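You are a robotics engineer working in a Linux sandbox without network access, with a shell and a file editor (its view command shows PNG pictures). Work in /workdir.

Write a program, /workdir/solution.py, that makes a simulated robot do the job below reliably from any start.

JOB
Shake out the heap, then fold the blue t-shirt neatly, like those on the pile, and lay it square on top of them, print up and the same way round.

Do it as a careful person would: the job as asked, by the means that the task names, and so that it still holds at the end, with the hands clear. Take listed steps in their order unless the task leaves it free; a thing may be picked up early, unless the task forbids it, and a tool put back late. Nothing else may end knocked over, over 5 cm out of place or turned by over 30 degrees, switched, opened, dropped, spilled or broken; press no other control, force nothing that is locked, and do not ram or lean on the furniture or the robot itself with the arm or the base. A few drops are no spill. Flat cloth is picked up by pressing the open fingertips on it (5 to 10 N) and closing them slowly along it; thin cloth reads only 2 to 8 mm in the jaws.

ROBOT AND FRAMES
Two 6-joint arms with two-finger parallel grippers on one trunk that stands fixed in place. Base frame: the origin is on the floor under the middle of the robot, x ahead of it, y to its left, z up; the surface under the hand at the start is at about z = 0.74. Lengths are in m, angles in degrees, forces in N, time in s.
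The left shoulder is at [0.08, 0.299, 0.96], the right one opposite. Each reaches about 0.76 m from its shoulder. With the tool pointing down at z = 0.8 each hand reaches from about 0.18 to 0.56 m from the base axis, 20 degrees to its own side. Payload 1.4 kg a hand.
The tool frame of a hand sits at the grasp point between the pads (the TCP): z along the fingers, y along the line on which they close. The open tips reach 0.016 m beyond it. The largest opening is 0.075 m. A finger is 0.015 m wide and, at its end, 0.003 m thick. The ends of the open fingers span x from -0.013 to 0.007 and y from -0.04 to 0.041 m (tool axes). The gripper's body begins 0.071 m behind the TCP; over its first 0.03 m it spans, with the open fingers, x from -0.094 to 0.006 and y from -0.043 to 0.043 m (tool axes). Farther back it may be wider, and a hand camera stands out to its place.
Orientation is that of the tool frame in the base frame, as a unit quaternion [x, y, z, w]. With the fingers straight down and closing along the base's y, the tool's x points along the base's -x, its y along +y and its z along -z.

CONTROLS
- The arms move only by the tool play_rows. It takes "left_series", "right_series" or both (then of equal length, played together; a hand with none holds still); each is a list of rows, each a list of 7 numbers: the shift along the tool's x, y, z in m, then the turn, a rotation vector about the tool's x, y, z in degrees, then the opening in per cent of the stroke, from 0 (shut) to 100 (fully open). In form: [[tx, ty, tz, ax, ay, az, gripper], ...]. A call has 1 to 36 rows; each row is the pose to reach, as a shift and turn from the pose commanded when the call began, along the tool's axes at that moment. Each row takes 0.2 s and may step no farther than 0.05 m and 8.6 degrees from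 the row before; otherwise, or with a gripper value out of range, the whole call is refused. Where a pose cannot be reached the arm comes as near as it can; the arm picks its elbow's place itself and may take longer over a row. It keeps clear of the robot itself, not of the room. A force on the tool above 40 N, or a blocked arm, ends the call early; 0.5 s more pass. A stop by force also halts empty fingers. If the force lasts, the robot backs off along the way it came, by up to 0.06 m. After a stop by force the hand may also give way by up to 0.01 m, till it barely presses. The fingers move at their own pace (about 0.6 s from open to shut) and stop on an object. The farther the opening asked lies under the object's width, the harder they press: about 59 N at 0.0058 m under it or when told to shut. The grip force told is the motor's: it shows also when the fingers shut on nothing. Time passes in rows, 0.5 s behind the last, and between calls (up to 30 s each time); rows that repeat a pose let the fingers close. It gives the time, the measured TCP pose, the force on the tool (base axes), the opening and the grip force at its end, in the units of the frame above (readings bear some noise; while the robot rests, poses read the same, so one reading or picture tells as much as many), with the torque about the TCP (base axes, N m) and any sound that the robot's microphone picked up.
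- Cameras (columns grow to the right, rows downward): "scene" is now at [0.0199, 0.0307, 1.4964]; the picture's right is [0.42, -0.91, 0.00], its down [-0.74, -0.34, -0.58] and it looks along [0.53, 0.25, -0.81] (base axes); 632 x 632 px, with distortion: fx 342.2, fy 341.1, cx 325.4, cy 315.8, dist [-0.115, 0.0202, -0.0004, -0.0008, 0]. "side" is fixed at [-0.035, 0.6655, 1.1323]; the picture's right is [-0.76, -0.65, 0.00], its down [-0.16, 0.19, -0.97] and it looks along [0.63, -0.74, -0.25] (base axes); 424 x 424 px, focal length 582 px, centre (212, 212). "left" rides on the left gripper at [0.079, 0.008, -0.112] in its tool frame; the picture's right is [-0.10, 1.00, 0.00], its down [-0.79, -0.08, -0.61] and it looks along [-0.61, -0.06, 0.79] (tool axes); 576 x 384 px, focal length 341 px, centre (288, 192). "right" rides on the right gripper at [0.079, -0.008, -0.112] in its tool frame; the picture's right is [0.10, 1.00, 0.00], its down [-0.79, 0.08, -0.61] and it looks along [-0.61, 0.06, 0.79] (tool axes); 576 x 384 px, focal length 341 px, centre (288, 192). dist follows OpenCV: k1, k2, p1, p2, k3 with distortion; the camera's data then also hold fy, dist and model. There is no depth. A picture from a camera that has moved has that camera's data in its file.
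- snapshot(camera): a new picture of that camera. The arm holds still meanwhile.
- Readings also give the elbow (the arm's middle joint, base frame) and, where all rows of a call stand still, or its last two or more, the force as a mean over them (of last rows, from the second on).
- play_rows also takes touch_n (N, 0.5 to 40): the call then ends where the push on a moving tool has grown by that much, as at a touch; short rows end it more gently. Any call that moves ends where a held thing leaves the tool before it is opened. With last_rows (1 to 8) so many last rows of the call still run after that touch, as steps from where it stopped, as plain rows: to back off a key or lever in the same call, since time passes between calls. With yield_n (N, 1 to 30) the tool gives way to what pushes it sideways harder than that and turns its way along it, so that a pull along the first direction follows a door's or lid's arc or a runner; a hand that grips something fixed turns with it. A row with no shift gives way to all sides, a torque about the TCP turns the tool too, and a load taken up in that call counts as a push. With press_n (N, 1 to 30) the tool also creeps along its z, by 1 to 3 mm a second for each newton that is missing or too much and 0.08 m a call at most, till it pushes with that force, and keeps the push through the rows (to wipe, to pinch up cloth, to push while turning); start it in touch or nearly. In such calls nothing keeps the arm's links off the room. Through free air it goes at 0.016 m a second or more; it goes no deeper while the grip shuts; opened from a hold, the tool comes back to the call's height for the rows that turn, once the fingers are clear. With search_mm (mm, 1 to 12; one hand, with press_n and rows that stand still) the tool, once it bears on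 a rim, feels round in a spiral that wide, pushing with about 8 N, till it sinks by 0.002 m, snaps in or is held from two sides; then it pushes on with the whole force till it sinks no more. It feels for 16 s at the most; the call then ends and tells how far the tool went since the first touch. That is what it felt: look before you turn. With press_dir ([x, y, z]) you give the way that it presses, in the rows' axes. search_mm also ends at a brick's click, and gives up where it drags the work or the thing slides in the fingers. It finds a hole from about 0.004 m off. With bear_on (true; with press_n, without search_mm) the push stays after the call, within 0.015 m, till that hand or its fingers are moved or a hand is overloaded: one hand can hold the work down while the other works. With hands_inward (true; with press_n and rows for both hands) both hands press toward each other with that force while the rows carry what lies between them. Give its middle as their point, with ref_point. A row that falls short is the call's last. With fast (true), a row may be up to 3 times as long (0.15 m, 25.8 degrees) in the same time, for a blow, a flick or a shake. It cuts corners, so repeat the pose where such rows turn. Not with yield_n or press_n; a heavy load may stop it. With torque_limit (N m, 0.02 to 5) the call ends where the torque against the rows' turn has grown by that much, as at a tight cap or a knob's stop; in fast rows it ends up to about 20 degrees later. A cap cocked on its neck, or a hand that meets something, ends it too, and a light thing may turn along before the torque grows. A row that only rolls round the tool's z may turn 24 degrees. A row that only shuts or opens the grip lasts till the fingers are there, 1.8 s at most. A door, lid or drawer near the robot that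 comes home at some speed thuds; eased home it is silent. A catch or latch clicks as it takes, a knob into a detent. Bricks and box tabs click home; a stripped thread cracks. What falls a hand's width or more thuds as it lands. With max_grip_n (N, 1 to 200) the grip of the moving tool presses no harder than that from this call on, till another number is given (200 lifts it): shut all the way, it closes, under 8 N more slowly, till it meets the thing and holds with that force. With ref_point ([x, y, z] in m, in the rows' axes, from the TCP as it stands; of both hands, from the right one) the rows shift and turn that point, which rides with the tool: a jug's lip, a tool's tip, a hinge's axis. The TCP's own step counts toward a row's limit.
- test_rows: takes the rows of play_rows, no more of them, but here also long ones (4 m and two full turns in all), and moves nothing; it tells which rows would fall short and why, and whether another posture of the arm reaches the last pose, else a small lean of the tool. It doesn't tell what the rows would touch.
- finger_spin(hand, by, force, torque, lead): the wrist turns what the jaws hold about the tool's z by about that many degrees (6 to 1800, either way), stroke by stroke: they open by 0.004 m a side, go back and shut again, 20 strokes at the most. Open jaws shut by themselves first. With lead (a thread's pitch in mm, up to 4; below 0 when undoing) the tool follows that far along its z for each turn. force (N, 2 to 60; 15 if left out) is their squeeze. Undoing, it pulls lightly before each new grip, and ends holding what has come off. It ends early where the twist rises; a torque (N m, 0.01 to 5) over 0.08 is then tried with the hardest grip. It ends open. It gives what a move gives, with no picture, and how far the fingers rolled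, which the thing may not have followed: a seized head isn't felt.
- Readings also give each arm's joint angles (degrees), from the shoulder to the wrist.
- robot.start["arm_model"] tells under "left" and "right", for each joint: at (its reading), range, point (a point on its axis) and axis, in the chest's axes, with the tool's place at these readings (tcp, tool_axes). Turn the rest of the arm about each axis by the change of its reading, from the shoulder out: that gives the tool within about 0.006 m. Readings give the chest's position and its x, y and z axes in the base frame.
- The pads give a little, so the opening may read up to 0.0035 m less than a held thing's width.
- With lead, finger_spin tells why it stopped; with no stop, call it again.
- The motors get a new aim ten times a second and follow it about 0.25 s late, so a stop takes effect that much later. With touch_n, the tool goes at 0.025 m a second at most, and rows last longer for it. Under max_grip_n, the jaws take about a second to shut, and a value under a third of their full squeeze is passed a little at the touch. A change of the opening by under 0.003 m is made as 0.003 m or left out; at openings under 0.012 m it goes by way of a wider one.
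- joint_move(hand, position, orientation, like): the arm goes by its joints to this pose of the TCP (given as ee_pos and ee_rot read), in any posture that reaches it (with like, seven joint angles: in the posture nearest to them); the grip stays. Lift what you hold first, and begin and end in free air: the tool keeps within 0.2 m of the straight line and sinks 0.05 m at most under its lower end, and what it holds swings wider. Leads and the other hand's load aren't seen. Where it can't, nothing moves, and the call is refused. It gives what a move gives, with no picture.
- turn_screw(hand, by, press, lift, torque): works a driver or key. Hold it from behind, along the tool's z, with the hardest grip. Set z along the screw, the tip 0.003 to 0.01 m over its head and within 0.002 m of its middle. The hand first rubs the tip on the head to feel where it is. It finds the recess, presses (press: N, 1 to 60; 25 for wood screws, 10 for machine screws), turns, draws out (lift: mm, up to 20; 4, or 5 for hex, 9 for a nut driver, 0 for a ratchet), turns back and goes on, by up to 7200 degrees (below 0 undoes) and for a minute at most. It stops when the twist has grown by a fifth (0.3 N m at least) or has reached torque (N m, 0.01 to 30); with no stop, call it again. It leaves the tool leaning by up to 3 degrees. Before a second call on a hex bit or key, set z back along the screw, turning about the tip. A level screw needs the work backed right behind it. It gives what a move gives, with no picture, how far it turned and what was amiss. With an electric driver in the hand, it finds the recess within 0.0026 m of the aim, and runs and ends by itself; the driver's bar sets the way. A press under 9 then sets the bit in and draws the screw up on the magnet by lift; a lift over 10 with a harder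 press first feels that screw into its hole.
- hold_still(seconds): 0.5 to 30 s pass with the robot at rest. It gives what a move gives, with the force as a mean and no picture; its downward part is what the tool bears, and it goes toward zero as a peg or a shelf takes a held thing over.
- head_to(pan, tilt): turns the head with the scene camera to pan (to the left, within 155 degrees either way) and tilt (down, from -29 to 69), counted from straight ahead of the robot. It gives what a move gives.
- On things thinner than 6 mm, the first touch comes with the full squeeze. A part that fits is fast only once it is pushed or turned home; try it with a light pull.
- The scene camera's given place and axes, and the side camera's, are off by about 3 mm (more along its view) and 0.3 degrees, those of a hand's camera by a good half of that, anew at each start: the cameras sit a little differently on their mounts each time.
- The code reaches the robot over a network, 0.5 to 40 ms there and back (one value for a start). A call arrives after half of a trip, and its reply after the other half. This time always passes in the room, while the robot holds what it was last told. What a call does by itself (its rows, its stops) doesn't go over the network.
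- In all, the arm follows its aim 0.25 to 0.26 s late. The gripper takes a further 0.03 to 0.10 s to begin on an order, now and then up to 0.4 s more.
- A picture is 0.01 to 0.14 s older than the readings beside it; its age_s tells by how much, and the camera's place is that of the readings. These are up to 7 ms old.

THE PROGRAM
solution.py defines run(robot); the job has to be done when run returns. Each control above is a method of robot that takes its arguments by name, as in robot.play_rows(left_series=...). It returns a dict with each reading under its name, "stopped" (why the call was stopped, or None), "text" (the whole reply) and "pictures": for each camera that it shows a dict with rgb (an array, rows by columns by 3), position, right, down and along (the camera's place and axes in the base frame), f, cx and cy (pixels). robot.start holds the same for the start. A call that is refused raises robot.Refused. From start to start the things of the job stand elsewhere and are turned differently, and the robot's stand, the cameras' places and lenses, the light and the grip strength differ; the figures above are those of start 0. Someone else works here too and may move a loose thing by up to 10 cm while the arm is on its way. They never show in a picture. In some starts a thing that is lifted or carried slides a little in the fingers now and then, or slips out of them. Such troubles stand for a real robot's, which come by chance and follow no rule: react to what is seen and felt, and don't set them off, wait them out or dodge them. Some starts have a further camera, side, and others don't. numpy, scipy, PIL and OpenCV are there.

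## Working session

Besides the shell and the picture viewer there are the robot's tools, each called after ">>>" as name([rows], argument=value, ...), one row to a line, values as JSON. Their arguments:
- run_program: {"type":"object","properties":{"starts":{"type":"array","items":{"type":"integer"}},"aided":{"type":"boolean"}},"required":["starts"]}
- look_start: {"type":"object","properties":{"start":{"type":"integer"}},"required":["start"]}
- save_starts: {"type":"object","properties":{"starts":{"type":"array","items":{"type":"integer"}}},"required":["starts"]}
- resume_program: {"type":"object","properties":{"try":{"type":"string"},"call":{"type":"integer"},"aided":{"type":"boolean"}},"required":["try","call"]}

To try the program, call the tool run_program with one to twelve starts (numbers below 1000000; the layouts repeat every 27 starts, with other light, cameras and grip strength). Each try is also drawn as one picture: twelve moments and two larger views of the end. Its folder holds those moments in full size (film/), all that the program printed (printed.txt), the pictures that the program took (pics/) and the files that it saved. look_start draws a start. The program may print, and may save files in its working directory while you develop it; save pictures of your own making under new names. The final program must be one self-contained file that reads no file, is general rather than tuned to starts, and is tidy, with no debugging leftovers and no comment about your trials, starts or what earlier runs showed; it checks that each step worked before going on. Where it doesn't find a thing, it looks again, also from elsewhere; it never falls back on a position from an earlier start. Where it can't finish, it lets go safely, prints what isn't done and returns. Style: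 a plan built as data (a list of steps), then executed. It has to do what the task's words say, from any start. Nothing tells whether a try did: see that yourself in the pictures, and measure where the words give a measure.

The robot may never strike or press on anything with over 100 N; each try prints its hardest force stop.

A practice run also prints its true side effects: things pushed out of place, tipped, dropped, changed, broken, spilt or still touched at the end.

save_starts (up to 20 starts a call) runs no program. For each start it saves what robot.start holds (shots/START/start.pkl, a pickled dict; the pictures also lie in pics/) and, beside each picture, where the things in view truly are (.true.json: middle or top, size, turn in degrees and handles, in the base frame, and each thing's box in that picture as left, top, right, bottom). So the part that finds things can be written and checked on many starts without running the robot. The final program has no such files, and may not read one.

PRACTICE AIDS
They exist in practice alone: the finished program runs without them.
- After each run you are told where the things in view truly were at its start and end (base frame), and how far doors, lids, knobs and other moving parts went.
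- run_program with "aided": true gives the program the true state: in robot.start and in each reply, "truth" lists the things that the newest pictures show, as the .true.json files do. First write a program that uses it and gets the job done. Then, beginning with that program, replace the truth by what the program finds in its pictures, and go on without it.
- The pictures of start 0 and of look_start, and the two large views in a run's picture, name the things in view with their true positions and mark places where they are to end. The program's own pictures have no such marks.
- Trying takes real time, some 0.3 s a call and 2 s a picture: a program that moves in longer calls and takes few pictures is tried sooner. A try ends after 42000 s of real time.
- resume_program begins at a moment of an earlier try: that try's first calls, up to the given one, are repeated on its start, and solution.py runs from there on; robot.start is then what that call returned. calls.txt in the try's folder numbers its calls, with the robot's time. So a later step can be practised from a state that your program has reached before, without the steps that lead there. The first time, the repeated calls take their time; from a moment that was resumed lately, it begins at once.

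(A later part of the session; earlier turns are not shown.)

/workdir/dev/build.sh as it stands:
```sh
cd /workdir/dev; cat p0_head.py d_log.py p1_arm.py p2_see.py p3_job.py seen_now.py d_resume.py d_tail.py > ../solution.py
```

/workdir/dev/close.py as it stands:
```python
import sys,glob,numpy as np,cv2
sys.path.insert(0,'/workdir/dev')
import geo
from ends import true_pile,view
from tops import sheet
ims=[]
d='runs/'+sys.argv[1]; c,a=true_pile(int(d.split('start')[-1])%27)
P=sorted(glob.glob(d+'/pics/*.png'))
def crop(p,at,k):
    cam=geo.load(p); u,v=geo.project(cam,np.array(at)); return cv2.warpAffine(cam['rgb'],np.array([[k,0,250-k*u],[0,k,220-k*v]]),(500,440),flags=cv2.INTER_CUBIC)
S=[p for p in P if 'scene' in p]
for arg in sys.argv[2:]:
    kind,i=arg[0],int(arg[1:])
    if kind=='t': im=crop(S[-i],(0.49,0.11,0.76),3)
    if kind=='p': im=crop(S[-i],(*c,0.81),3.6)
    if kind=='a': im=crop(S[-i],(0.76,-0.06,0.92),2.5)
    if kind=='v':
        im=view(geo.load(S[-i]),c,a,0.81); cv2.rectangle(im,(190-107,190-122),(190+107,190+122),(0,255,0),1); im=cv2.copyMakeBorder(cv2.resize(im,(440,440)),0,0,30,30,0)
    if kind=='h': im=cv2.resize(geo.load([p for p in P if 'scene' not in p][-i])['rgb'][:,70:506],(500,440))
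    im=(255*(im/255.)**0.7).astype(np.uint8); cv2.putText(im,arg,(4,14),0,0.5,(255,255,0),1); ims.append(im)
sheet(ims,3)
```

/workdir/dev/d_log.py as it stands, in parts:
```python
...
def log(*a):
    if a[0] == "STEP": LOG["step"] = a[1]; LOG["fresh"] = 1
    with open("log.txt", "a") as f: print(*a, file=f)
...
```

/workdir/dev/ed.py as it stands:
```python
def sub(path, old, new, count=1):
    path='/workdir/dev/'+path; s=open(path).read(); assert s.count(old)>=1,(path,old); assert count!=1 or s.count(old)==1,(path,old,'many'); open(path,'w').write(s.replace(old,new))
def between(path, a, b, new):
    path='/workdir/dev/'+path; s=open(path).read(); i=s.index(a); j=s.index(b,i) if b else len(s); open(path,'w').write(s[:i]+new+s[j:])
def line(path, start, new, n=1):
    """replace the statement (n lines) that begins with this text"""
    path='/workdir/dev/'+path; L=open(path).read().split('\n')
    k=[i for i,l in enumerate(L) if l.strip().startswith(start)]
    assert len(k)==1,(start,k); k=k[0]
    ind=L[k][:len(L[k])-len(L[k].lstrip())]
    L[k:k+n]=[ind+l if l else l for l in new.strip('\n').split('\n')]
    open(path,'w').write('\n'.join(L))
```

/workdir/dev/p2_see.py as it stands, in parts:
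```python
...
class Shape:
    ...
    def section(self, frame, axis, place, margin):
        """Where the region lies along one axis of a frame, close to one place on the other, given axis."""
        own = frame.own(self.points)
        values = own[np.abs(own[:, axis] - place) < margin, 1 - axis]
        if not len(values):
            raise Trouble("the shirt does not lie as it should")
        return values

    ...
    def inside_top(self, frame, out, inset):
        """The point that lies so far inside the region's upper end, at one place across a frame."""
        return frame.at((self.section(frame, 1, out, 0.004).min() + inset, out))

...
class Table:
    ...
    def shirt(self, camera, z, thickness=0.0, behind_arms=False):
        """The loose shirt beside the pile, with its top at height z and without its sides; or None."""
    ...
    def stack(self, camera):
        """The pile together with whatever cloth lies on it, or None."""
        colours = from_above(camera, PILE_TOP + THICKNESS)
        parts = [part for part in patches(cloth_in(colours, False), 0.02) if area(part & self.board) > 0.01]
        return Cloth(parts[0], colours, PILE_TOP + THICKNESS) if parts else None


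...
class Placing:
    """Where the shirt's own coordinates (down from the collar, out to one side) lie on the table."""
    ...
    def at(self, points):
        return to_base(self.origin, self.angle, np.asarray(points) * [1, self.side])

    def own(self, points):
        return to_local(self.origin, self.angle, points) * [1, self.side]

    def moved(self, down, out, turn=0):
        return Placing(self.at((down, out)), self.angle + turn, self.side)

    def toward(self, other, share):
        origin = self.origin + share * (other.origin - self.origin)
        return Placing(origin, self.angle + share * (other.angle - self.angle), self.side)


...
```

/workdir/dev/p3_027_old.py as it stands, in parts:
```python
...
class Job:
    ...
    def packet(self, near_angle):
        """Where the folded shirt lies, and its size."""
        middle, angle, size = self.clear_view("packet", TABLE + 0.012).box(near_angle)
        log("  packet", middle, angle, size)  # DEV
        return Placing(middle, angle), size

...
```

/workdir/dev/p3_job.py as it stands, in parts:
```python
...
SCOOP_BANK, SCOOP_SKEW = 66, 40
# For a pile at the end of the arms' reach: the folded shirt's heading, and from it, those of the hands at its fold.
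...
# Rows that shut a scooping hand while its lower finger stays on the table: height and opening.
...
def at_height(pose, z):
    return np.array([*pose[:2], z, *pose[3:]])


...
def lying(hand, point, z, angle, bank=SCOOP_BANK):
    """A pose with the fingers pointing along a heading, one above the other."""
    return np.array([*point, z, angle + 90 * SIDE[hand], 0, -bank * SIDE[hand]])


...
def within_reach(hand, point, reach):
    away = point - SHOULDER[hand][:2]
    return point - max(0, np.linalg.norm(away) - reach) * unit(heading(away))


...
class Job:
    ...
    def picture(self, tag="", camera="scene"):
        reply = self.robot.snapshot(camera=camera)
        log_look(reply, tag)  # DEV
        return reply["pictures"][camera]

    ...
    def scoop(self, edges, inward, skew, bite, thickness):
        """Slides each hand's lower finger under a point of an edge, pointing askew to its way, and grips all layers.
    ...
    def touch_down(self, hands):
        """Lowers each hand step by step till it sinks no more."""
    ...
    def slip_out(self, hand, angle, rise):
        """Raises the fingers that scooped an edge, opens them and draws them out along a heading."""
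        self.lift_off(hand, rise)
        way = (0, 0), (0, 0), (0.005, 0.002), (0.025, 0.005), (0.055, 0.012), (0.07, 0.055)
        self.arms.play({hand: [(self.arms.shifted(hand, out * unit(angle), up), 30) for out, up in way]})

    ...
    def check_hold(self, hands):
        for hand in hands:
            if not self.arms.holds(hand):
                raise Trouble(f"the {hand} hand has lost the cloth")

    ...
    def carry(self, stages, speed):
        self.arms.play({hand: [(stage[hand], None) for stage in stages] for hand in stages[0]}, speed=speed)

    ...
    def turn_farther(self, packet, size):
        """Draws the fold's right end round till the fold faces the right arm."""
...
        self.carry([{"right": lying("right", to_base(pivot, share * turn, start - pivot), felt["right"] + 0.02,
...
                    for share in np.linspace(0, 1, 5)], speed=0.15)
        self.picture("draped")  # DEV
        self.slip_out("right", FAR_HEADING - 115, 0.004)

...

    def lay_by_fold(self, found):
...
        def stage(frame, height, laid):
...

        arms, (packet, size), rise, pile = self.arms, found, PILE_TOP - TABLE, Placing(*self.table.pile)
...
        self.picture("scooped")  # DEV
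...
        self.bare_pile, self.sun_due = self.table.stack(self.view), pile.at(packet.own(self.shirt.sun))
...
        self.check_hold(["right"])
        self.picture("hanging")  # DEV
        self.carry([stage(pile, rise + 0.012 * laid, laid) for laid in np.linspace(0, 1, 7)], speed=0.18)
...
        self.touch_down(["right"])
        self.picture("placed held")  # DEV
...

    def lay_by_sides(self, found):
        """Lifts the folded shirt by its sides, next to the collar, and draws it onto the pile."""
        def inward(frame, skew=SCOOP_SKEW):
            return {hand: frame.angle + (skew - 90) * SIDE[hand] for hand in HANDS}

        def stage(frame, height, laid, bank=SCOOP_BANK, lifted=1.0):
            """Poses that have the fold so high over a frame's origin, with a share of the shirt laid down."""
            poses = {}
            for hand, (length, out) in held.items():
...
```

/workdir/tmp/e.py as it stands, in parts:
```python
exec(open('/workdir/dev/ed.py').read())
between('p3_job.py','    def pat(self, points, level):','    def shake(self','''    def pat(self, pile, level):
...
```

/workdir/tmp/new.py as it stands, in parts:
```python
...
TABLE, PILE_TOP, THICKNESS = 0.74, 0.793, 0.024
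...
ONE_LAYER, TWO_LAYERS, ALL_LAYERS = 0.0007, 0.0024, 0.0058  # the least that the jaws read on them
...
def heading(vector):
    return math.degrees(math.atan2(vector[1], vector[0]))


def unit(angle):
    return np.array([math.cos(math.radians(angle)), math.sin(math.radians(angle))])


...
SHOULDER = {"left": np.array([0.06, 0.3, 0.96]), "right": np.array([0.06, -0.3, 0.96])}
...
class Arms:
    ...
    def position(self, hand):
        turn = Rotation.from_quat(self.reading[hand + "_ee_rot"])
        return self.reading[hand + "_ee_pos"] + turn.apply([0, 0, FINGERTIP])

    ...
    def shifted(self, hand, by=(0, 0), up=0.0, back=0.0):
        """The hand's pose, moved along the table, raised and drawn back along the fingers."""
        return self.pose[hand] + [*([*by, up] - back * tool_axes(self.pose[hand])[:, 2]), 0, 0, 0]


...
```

View /workdir/tmp/a.jpg

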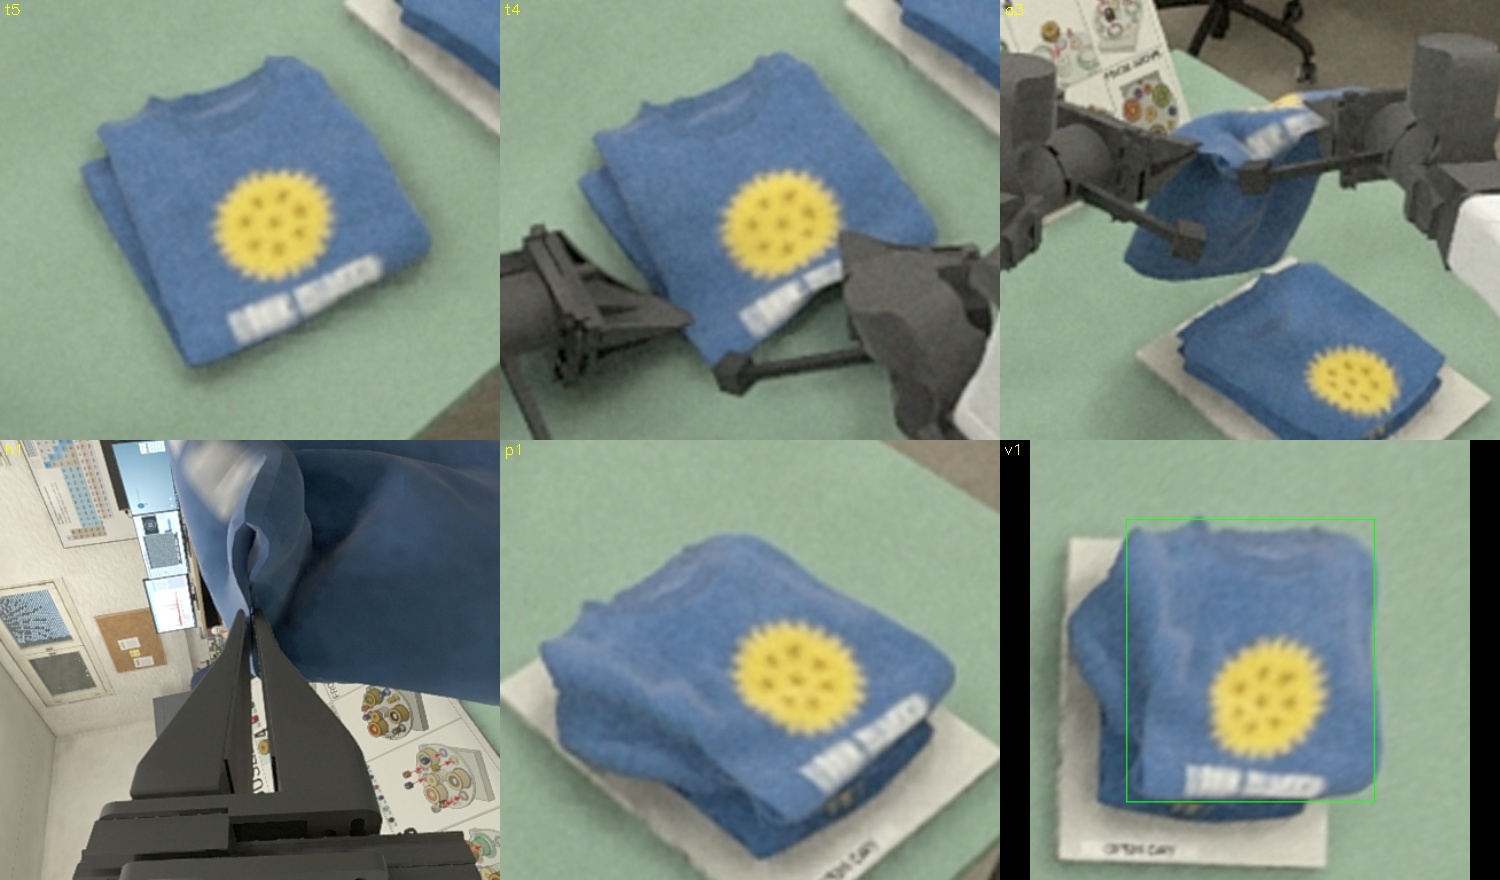

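```bash
cd /workdir && cp dev/p3_job.py dev/p3_078_old.py && python3 - <<'E'
exec(open('/workdir/dev/ed.py').read())
f='p3_job.py'
s=open('/workdir/dev/'+f).read()
a=s.index('    def lay_by_fold(self'); b=s.index('    def lay_by_sides(self')
s=s[:a]+'''    def lay_by_fold(self, found):
        """Hangs the folded shirt from the middle of its fold, sets its collar on the pile and lowers it backward."""
        def stage(frame, height, laid):
            """The pose that has the shirt so high over a frame, with a share of it laid down."""
            point = frame.at(held + [(length - 0.025) * (1 - laid), 0])
            z = felt["right"] + height + 0.018 + (length - 0.026) * (1 - laid**1.3)
            point = within_reach("right", point, 0.77 - 1.2 * (z - 0.9)**2)
            return {"right": lying("right", point, z, frame.angle, 74) + [0, 0, 0, 0, skew, 0]}

        arms, (packet, size), rise, pile = self.arms, found, PILE_TOP - TABLE, Placing(*self.table.pile)
        skew = np.clip(pile.angle - heading(pile.at((0.085, 0)) - SHOULDER["right"][:2]), 0, SCOOP_SKEW)
        fold = self.shirt.inside_top(packet, self.shirt.section(packet, 0, 0.035 - size[0] / 2, 0.015).mean(), 0)
        felt, _ = self.scoop({"right": fold}, {"right": packet.angle}, skew, 0.028, TWO_LAYERS)
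        self.carry([{"right": at_height(arms.shifted("right", -0.008 * unit(packet.angle)), felt["right"] + 0.016)}] * 2, speed=0.2)
        self.picture("scooped")  # DEV
        held = packet.own(arms.position("right")[:2])
        length, hanging = size[0] / 2 - held[0], packet.moved(-0.05, 0)
        log("  held", held, felt, length, skew)  # DEV
        self.carry([stage(packet, 0, laid) for laid in (1, 0.7, 0.4)] + [stage(hanging, rise + 0.035, 0)], speed=0.2)
        self.bare_pile, self.sun_due = self.table.stack(self.view), pile.at(packet.own(self.shirt.sun))
        self.carry([stage(hanging.toward(pile, share), rise + 0.035, 0) for share in (0.33, 0.67, 0.9, 1, 1)], speed=0.2)
        self.check_hold(["right"])
        self.picture("hanging")  # DEV
        self.carry([stage(pile, rise + 0.012 * laid, laid) for laid in np.linspace(0, 1, 7)], speed=0.18)
        self.carry([{"right": arms.shifted("right", up=-0.025)}], speed=0.1)
        self.touch_down(["right"])
        self.picture("placed held")  # DEV
        self.slip_out("right", pile.angle - skew + 180, 0.012)

'''+s[b:]
open('/workdir/dev/'+f,'w').write(s)
E
grep -n "def section" -A8 dev/p2_see.py; sh dev/build.sh; DX=-0.014 DY=-0.04 python3 dev/mock2.py 13,15,23 pile 2>&1 | cut -c1-260 | sed 's/.*half ok/../'
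```

```text
134:    def section(self, frame, axis, place, margin):
135-        """Where the region lies along one axis of a frame, close to one place on the other, given axis."""
136-        own = frame.own(self.points)
137-        values = own[np.abs(own[:, axis] - place) < margin, 1 - axis]
138-        if not len(values):
139-            raise Trouble("the shirt does not lie as it should")
140-        return values
141-
142-    def inside_edges(self, frame, along, inset):
.. 23s cpu0.4 d0 a30 g35 | turn ok 19s cpu0.1 d0 a15 g35 | turn2 ok 20s cpu0.1 d0 a18 g35 | pile ok 31s cpu0.3 d0 a13 g35 | 
    r [  0.41   0.02   0.78 -77.45   0.    66.  ] [ 0.  0.  0.  0. -6. -6.] 0.360
    r [  0.41   0.02   0.77 -77.45   0.    66.  ] [ 0.  0.  0.  0. -6. -6.] 0.357
    r [  0.41   0.02   0.76 -77.45   0.    66.  ] [ 0.  0.  0.  0. -6. -6.] 0.355
    r [  0.41   0.02   0.76 -77.45   0.    66.  ] [ 0.  0.  0.  0. -6. -6.] 0.354
    r [  0.42   0.03   0.71 -77.45   0.    66.  ] [ 0.  0.  0.  0. -6. -6.] 0.349
    r [  0.43   0.05   0.72 -50.2   27.25  74.  ] [  0.   0.   0.   0. -12.  -6.] 0.357
LAYOUT 13 flat [0.36 0.46] -72.0 down [0.43 0.44] -68.0 strip [0.36 0.38] -68.0 pile [ 0.72 -0.14] 45
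.. 23s cpu0.4 d0 a30 g35 | turn ok 19s cpu0.2 d15 a18 g35 | turn2 ok 19s cpu0.2 d0 a15 g35 | pile ok 33s cpu0.4 d0 a22 g35 | 
    r [  0.41   0.02   0.86 -90.2    0.    66.  ] [ 0.  0.  0.  6. -6.  6.] 0.368
    r [  0.41   0.02   0.8  -90.2    0.    66.  ] [ 0.  0.  0. 12.  0.  0.] 0.352
    r [  0.41   0.02   0.79 -90.2    0.    66.  ] [ 0.  0.  0. 12.  0.  0.] 0.345
    r [  0.41   0.02   0.78 -90.2    0.    66.  ] [ 0.  0.  0. 12. -6. -6.] 0.359
    r [  0.41   0.02   0.77 -90.2    0.    66.  ] [ 0.  0.  0. 12. -6. -6.] 0.356
    r [  0.41   0.02   0.76 -90.2    0.    66.  ] [ 0.  0.  0. 12. -6. -6.] 0.354
    r [  0.41   0.02   0.76 -90.2    0.    66.  ] [ 0.  0.  0. 12. -6. -6.] 0.353
    r [  0.42   0.03   0.71 -90.2    0.    66.  ] [ 0.  0.  0. 12. -6. -6.] 0.347
    r [  0.42   0.04   0.71 -90.2    0.    66.  ] [ 0.  0.  0. 12. -6. -6.] 0.348
    r [  0.43   0.04   0.71 -90.2    0.    66.  ] [  0.   0.   0.   6. -12.   0.] 0.348
    r [  0.43   0.05   0.71 -90.2    0.    66.  ] [ 0.  0.  0. 12.  0.  0.] 0.336
    r [  0.44   0.05   0.71 -90.2    0.    66.  ] [ 0.  0.  0.  6. -6.  6.] 0.338
    r [  0.44   0.05   0.71 -90.2    0.    66.  ] [ 0.  0.  0.  6. -6.  6.] 0.338
    r [  0.44   0.05   0.71 -90.2    0.    66.  ] [ 0.  0.  0.  6. -6.  6.] 0.339
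    r [  0.44   0.05   0.71 -90.2    0.    66.  ] [ 0.  0.  0.  6. -6.  6.] 0.339
    r [  0.44   0.05   0.71 -90.2    0.    66.  ] [ 0.  0.  0.  6. -6.  6.] 0.339
    r [  0.44   0.05   0.7  -90.2    0.    66.  ] [ 0.  0.  0.  6. -6.  6.] 0.339
    r [  0.44   0.05   0.7  -90.2    0.    66.  ] [ 0.  0.  0.  6. -6.  6.] 0.340
    r [  0.44   0.05   0.7  -90.2    0.    66.  ] [ 0.  0.  0.  6. -6.  6.] 0.341
    r [  0.44   0.05   0.7  -90.2    0.    66.  ] [ 0.  0.  0.  6. -6.  6.] 0.341
    r [  0.43   0.05   0.72 -84.2   -6.    72.  ] [ 0.  0.  0.  0. -6. -6.] 0.348
    r [  0.43   0.05   0.72 -84.2   -6.    72.  ] [ 0.  0.  0.  0. -6. -6.] 0.348
    r [  0.43   0.05   0.72 -50.2   40.    74.  ] [  0.   0.   0.   0. -18. -12.] 0.343
    r [  0.64  -0.25   0.75 -31.97  40.    74.  ] [  0.   0.   0.   0.  -6. -12.] 0.568
    r [  0.65  -0.24   0.75 -31.97  37.    68.  ] [  0.   0.   0.   0. -12.  -6.] 0.580
LAYOUT 15 flat [0.36 0.46] -72.0 down [0.44 0.43] -70.0 strip [0.36 0.37] -70.0 pile [ 0.74 -0.15] 58
.. 23s cpu0.5 d6 a30 g35 | turn ok 19s cpu0.2 d15 a17 g35 | turn2 ok 20s cpu0.2 d0 a28 g35 | pile ok 31s cpu0.5 d0 a8 g35 | 
    r [  0.43   0.05   0.72 -50.2   16.85  74.  ] [ 0.  0.  0.  0. -6. -6.] 0.366
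LAYOUT 23 flat [0.36 0.46] -72.0 down [0.43 0.45] -68.0 strip [0.36 0.38] -68.0 pile [ 0.73 -0.09] 36
```

```bash
cd /workdir && python3 - <<'E'
exec(open('/workdir/dev/ed.py').read())
f='p3_job.py'
sub(f,'[:2]), 0, SCOOP_SKEW)','[:2]) - 4, 0, 30)')
sub(f,'FAR_HEADING, AT_FOLD = 40,','FAR_HEADING, AT_FOLD = 44,')
sub(f,'packet.at((0.035, 0.075)), FAR_HEADING + 3','packet.at((0.03, 0.085)), FAR_HEADING + 3')
E
sh dev/build.sh; python3 -c "compile(open('solution.py').read(),'s','exec')"
```

```text
(no output)
```

>>> resume_program(try="076_start364", call=96, aided=true)

```text
start 364: the program ran to its end; ended at 229 s after 38 calls; force stops 0; side effects: none; picture: runs/079_start364/film.png
truly, at the start (base frame, m): blue t-shirt middle [0.383, 0.284, 0.777], its own corners (two of the hem, then the upper outer ends) [[0.423, 0.341, 0.742], [0.412, 0.288, 0.742], [0.312, 0.199, 0.741], [0.348, 0.339, 0.745]], the middle of its top edge [0.355, 0.265, 0.797], 17% lying open; shirt board middle [0.71, -0.143, 0.746], turned -46.0 degrees; folded blue t-shirt middle [0.71, -0.136, 0.762], turned -47.0 degrees; folded blue t-shirt middle [0.719, -0.136, 0.783], turned -44.0 degrees
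truly, at the end (base frame, m): blue t-shirt middle [0.717, -0.146, 0.814], its own corners (two of the hem, then the upper outer ends) [[0.724, -0.045, 0.813], [0.791, -0.086, 0.812], [0.7, -0.125, 0.828], [0.787, -0.151, 0.816]], the middle of its top edge [0.824, -0.087, 0.801], 24% lying open
177 s: find the pile and the shirt
179 s: turn it round
198 s: lay it on the pile
The shirt lies folded on the pile.
```

```bash
cd /workdir; tail -n +12 runs/079_start364/log.txt | cut -c1-240 | head -120; python3 dev/close.py 079_start364 t5 t4 a3 p2 p1 v1
```

```text
STEP turn it round t 178.6
  #6 t=182.9 real=7 rows=7
      r [0.421 0.001 0.868] y-44 t0 b66 err=[-5 -2 -2] F=[-3 -3  4] w=45.3
  #7 t=184.8 real=8 rows=7
      r [0.421 0.001 0.766] y-44 t0 b66 err=[-4 -1  9] F=[-4 -3  8] w=45.0
  #8 t=185.6 real=9 rows=1
      r [0.421 0.001 0.759] y-44 t0 b66 err=[-2  1 16] F=[-5 -4  8] w=45.0
  #9 t=189.4 real=43 rows=13
      r [0.425 0.057 0.749] y-44 t0 b66 err=[ 4  0 13] F=[-2 -3  7] w=5.6
  #10 t=191.7 real=75 rows=9
      r [0.563 0.069 0.771] y1 t6 b60 err=[ 7  0 14] F=[-11  -4   3] w=5.6
  #11 LOOK draped {'centre': [0.523, 0.114, 0.756], 'top_z': 0.798, 'own_corners': [[0.569, 0.217, 0.75], [0.606, 0.149, 0.752], [0.505, 0.131, 0.752], [0.582, 0.09, 0.768]], 'lies_open': 0.28, 'neck': [0.639, 0.173, 0.742]}
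  #12 t=192.4 real=86 rows=1
      r [0.563 0.069 0.79 ] y1 t6 b60 err=[-1 -3 -7] F=[-5 -2  0] w=5.6
  #13 t=193.2 real=95 rows=1
      r [0.563 0.069 0.799] y1 t6 b60 err=[ -3  -4 -17] F=[ 2  1 -4] w=5.6
  #14 t=193.9 real=107 rows=1
      r [0.563 0.069 0.808] y1 t6 b60 err=[ -3  -4 -19] F=[ 4  1 -4] w=5.6
  #15 t=195.8 real=131 rows=6
      r [0.585 0.002 0.863] y-5 t6 b60 err=[ -4  -3 -12] F=[10  1  0] w=22.6
  #16 t=198.0 real=137 rows=8
      r [ 0.17  -0.55   0.965] y-60 t5 b0 err=[ 8  0 -1] F=[-1  6 -3] w=37.5
  #17 LOOK packet {'centre': [0.519, 0.111, 0.753], 'top_z': 0.776, 'own_corners': [[0.569, 0.214, 0.75], [0.603, 0.145, 0.752], [0.503, 0.13, 0.752], [0.577, 0.085, 0.755]], 'lies_open': 0.29, 'neck': [0.638, 0.168, 0.742]}
  packet [0.53 0.12] 36.288450995898565 [0.234 0.222] fill 0.93 out 0.005 [-0.039 -0.001]
STEP lay it on the pile t 198.0
  #18 t=200.3 real=141 rows=7
      r [0.418 0.048 0.868] y-78 t0 b66 err=[-14  -1 -14] F=[1 0 0] w=43.4
  #19 t=202.3 real=142 rows=7
      r [0.418 0.048 0.766] y-78 t0 b66 err=[-2  1  7] F=[-4 -4  8] w=43.4
  #20 t=203.0 real=143 rows=1
      r [0.418 0.048 0.759] y-78 t-6 b66 err=[ 3  3 15] F=[-2  1  6] w=43.4
  #21 t=206.6 real=185 rows=13
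      r [0.453 0.074 0.748] y-78 t0 b66 err=[-2  2 10] F=[-4 -3  6] w=6.5
  #22 t=207.5 real=199 rows=2
      r [0.447 0.069 0.766] y-78 t0 b66 err=[ 0  3 -5] F=[ 2  3 -5] w=6.5
  #23 LOOK scooped {'centre': [0.516, 0.108, 0.752], 'top_z': 0.773, 'own_corners': [[0.567, 0.212, 0.75], [0.6, 0.141, 0.752], [0.5, 0.127, 0.752], [0.575, 0.081, 0.754]], 'lies_open': 0.29, 'neck': [0.636, 0.163, 0.742]}
  held [-0.095  0.01 ] {'right': 0.7504221118096938} 0.21189006993681986 23.825524597872963
  #24 t=211.0 real=245 rows=15
      r [0.557 0.153 1.042] y-54 t24 b74 err=[ -1   3 -17] F=[-1  0 -4] w=6.5
  #25 t=213.7 real=273 rows=10
      r [ 0.77  -0.072  1.042] y-45 t24 b74 err=[ 0 -6  1] F=[-16  -4  -4] w=6.5
  #26 LOOK hanging {'centre': [0.78, -0.078, 0.946], 'top_z': 1.044, 'own_corners': [[0.766, -0.033, 0.84], [0.808, -0.066, 0.851], [0.779, -0.046, 0.956], [0.801, -0.109, 0.921]], 'lies_open': 0.1, 'neck': [0.853, -0.069, 0.837]}
  #27 t=216.6 real=309 rows=12
      r [ 0.651 -0.199  0.833] y-45 t24 b74 err=[ 5  2 10] F=[1 1 3] w=6.2
  #28 t=217.5 real=321 rows=2
      r [ 0.651 -0.199  0.808] y-45 t24 b74 err=[-1  3  7] F=[-5  0  4] w=6.2
  #29 t=218.2 real=331 rows=1
      r [ 0.651 -0.199  0.801] y-45 t24 b74 err=[ 1  3 12] F=[-7  1  5] w=6.2
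  #30 LOOK placed held {'centre': [0.717, -0.146, 0.813], 'top_z': 0.845, 'own_corners': [[0.723, -0.046, 0.816], [0.789, -0.086, 0.814], [0.699, -0.125, 0.827], [0.787, -0.15, 0.816]], 'lies_open': 0.24, 'neck': [0.823, -0.086, 0.801]}
  #31 t=219.0 real=342 rows=1
      r [ 0.651 -0.199  0.826] y-45 t24 b74 err=[ 2  3 -5] F=[ 6  1 -5] w=6.2
  #32 t=219.7 real=352 rows=1
      r [ 0.651 -0.199  0.833] y-45 t24 b74 err=[ 2  3 -7] F=[ 6  0 -6] w=6.2
  #33 t=222.0 real=376 rows=6
      r [ 0.586 -0.224  0.888] y-45 t24 b74 err=[8 0 2] F=[ 4  1 -1] w=22.3
  #34 t=223.8 real=379 rows=6
      r [ 0.17  -0.55   0.965] y-60 t5 b0 err=[23 -7  0] F=[-3  3 -2] w=37.2
  #35 LOOK final {'centre': [0.717, -0.146, 0.814], 'top_z': 0.845, 'own_corners': [[0.724, -0.045, 0.813], [0.791, -0.086, 0.812], [0.7, -0.125, 0.828], [0.787, -0.151, 0.816]], 'lies_open': 0.24, 'neck': [0.824, -0.087, 0.801]}
  stack overhang 0.005 sun 0.0057 added 0.0053 [ 0.    -0.007]
  #36 t=226.7 real=382 rows=11
      l [ 0.609 -0.062  0.87 ] y-33 t50 b0 err=[0 4 5] F=[ 3 -1  2] w=37.5
  #37 LOOK inspect {'centre': [0.717, -0.146, 0.814], 'top_z': 0.845, 'own_corners': [[0.724, -0.045, 0.813], [0.791, -0.086, 0.812], [0.7, -0.125, 0.828], [0.787, -0.151, 0.816]], 'lies_open': 0.24, 'neck': [0.824, -0.087, 0.801]}
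  #38 t=228.9 real=385 rows=8
      l [0.17  0.55  0.965] y60 t5 b0 err=[ 1  6 -3] F=[-2 -4 -4] w=37.5
END 228.9
```

View /workdir/tmp/a.jpg

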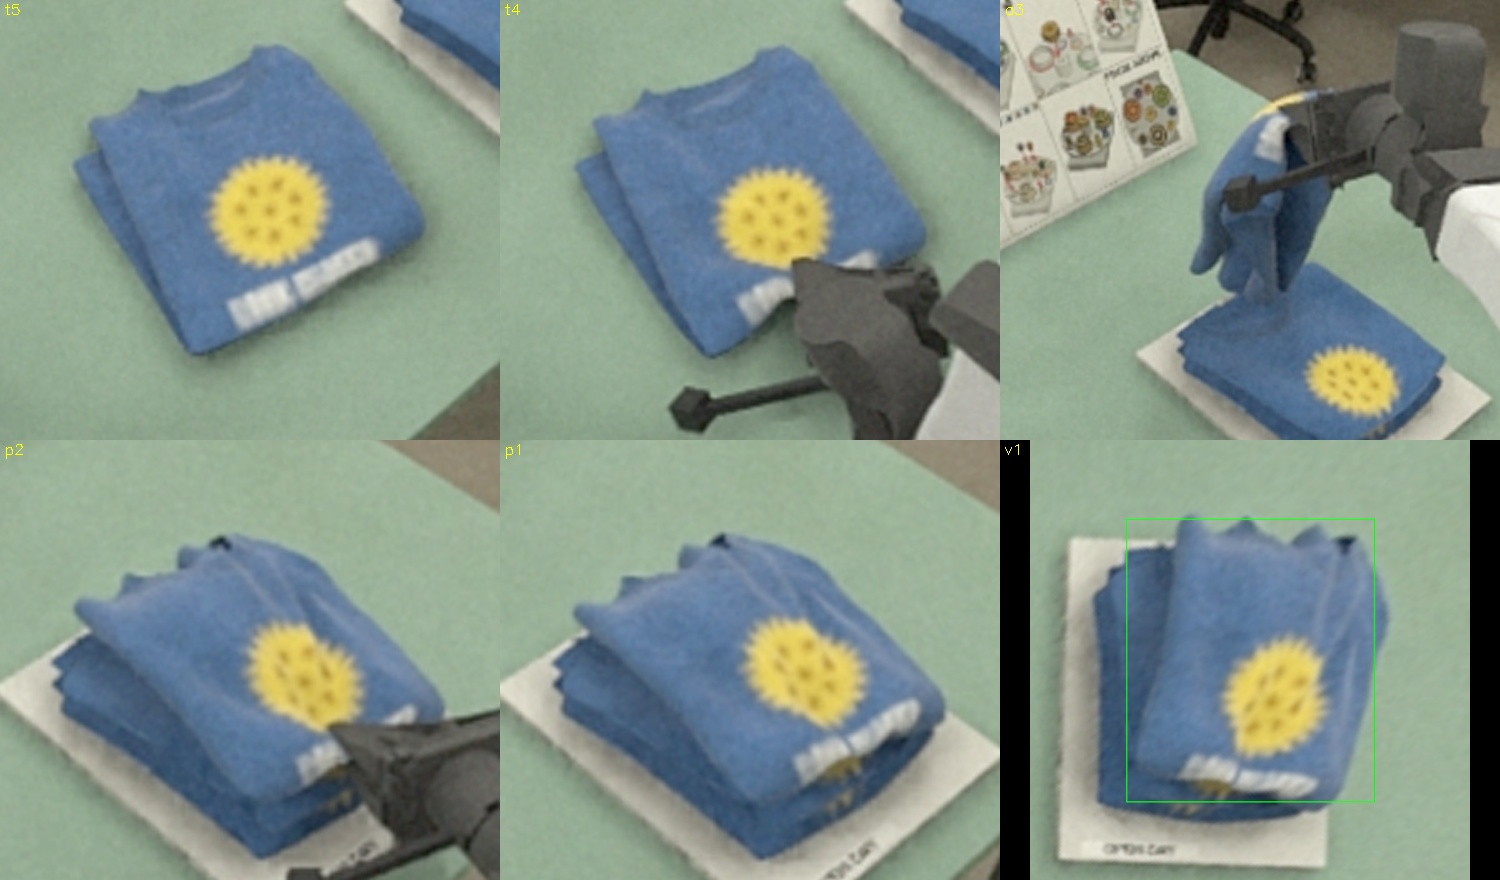

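```bash
cd /workdir && cp solution.py keep/dev_079_build.py && cp keep/solution_076.py solution.py && ls keep dev | head -150 && wc -l solution.py && diff dev/p3_076_old.py dev/p3_078_old.py
```

```text
dev:
all.py
brief.sh
build.sh
buildp.sh
buildx.sh
chain.py
close.py
col.py
d_exp1.py
d_exp2.py
d_log.py
d_pat.py
d_resume.py
d_tail.py
e1.py
e2.py
e3.py
e4.py
e5.py
ed.py
ends.py
exp.py
exp_smooth.py
expres.py
farv.py
fin.py
final.py
geo.py
grid.py
half.py
hands.py
hemx.py
ik.py
judge.py
keep.sh
kin.py
lab.py
lay.py
lib0.py
mock.py
mock2.py
mont.py
near.py
over.py
p0_head.py
p1_026_old.py
p1_027_old.py
p1_028_old.py
p1_034_old.py
p1_035_old.py
p1_040_old.py
p1_059_old.py
p1_arm.py
p1_five_old.py
p1_old.py
p2_027_old.py
p2_028_old.py
p2_035_old.py
p2_040_old.py
p2_058_old.py
p2_059_old.py
p2_old.py
p2_see.py
p3_017_old.py
p3_018_old.py
p3_020_old.py
p3_022_old.py
p3_026_old.py
p3_027_old.py
p3_028_old.py
p3_034_old.py
p3_035_old.py
p3_040_old.py
p3_042_old.py
p3_047_old.py
p3_058_old.py
p3_059_old.py
p3_064_old.py
p3_073_old.py
p3_074_old.py
p3_076_old.py
p3_078_old.py
p3_flap_old.py
p3_job.py
p3_shoulder_old.py
p3_side_old.py
piles.pkl
pinches.py
rel.py
replay.py
room.py
same.py
scoops.py
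seen.py
seen2.py
seen_now.py
seq.py
shift.py
short.sh
sights.py
slant.py
slant2.py
stackcheck.py
steps.py
strip.py
suncheck.py
tops.py
touch.py
vis0.py
widths.sh
wrapper.py
x_swing.py
zoom.py

keep:
017_start0
017_start1
017_start10
017_start11
017_start13
017_start2
017_start3
017_start4
017_start5
017_start6
017_start7
017_start8
018_start0
019_start0
020_start0
021_start0
022_start0
023_start0
024_start0
025_start0
026_start0
027_start108
027_start109
027_start110
027_start111
027_start112
027_start113
027_start114
027_start116
027_start121
027_start123
027_start124
027_start129
028_start135
1545 solution.py
16a17,18
> # For a pile at the end of the arms' reach: the folded shirt's heading, and from it, those of the hands at its fold.
> FAR_HEADING, AT_FOLD = 40, {"left": -88, "right": -25}
52a55,61
> def stretched(hand, point, z, angle):
>     """A lying pose as near to a point as the arm reaches, and as near to a heading as the spare reach allows."""
>     away, reach = point - SHOULDER[hand][:2], 0.772 - 1.2 * (z - 0.9)**2
>     most = 450 * max(0, reach - np.linalg.norm(away))
>     return lying(hand, within_reach(hand, point, reach), z, np.clip(angle, *heading(away) + most * np.array([-1, 1])), 76)
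> 
> 
581a591,594
>     def pile_is_far(self):
>         """Whether the right hand cannot hold the shirt by its side on the pile."""
>         return distance(to_base(*self.table.pile, (0.064, -0.09)), SHOULDER["right"][:2]) > 0.68
> 
595a609,610
>         if found and self.pile_is_far():
>             return found if abs(found[0].angle - FAR_HEADING) < 18 else None
760a776,777
>         if self.pile_is_far() and packet.angle > PACKET_HEADING - 20 and self.way_to_room(packet) < 0.045:
>             return self.turn_farther(packet, size)
772a790,800
>     def turn_farther(self, packet, size):
>         """Draws the fold's right end round till the fold faces the right arm."""
>         corner, inward = self.shirt.inside_edges(packet, -0.01, 0)["right"], packet.angle + 90
>         felt, _ = self.scoop({"right": corner}, {"right": inward}, SCOOP_SKEW, 0.04, TWO_LAYERS)
>         start, pivot, turn = self.arms.pose["right"][:2], packet.at((0.035, 0.075)), FAR_HEADING + 3 - packet.angle
>         self.carry([{"right": lying("right", to_base(pivot, share * turn, start - pivot), felt["right"] + 0.02,
>                                     inward - SCOOP_SKEW + share * turn, SCOOP_BANK)}
>                     for share in np.linspace(0, 1, 5)], speed=0.15)
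>         self.picture("draped")  # DEV
>         self.slip_out("right", FAR_HEADING - 115, 0.004)
> 
773a802,837
>         (self.lay_by_fold if self.pile_is_far() else self.lay_by_sides)(found)
> 
>     def lay_by_fold(self, found):
>         """Lifts the folded shirt by its fold, sets its collar on the pile's far edge and lowers it backward."""
>         def stage(frame, height, laid):
>             """Poses that have the shirt so high over a frame, with a share of it laid down."""
>             ahead, up = (length - 0.02) * (1 - laid), height + 0.018 + (length - 0.018) * (1 - laid**1.3)
>             return {hand: stretched(hand, frame.at(point + [ahead, 0]), felt[hand] + up, frame.angle + AT_FOLD[hand])
>                     for hand, point in held.items()}
> 
>         arms, (packet, size), rise, pile = self.arms, found, PILE_TOP - TABLE, Placing(*self.table.pile)
>         edges = {"left": self.shirt.inside_edges(packet, 0.04 - size[0] / 2, 0)["left"],
>                  "right": self.shirt.inside_top(packet, -0.026, 0)}
>         felt, _ = self.scoop(edges, {hand: packet.angle + AT_FOLD[hand] for hand in HANDS}, 0, 0.034, TWO_LAYERS)
>         taut = {hand: at_height(arms.shifted(hand, 0.006 * unit(packet.angle + 90 * SIDE[hand])), felt[hand] + 0.016)
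>                 for hand in HANDS}
>         self.carry([taut, taut], speed=0.2)
>         self.picture("scooped")  # DEV
>         held = {hand: packet.own(arms.position(hand)[:2]) for hand in HANDS}
>         length = size[0] / 2 - np.mean([point[0] for point in held.values()])
>         log("  held", held, felt, length)  # DEV
>         self.carry([stage(packet, 0, laid) for laid in (1, 0.7, 0.4)] + [stage(packet.moved(-0.05, 0), rise + 0.03, 0)], speed=0.2)
>         self.bare_pile, self.sun_due = self.table.stack(self.view), pile.at(packet.own(self.shirt.sun))
>         self.carry([stage(packet.moved(-0.05, 0).toward(pile, share), rise + 0.03, 0) for share in (0.33, 0.67, 0.9, 1, 1)], speed=0.2)
>         self.check_hold(HANDS)
>         self.picture("hanging")  # DEV
>         self.picture("hanging", "left")  # DEV
>         self.carry([stage(pile, rise + 0.012 * laid, laid) for laid in np.linspace(0, 1, 7)], speed=0.18)
>         self.catch_up()
>         self.carry([{hand: arms.shifted(hand, up=-0.025) for hand in HANDS}], speed=0.1)
>         self.touch_down(HANDS)
>         self.picture("placed held")  # DEV
>         for hand in reversed(HANDS):
>             self.slip_out(hand, pile.angle + AT_FOLD[hand] + 180, 0.012)
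> 
>     def lay_by_sides(self, found):
789,790c853
<                     stretched = facing(hand, point, z + 0.03 * laid, 80 - 20 * laid) + turn
<                     poses[hand] = blend(poses[hand], stretched, lifted)
---
>                     poses[hand] = blend(poses[hand], facing(hand, point, z + 0.03 * laid, 80 - 20 * laid) + turn, lifted)
```

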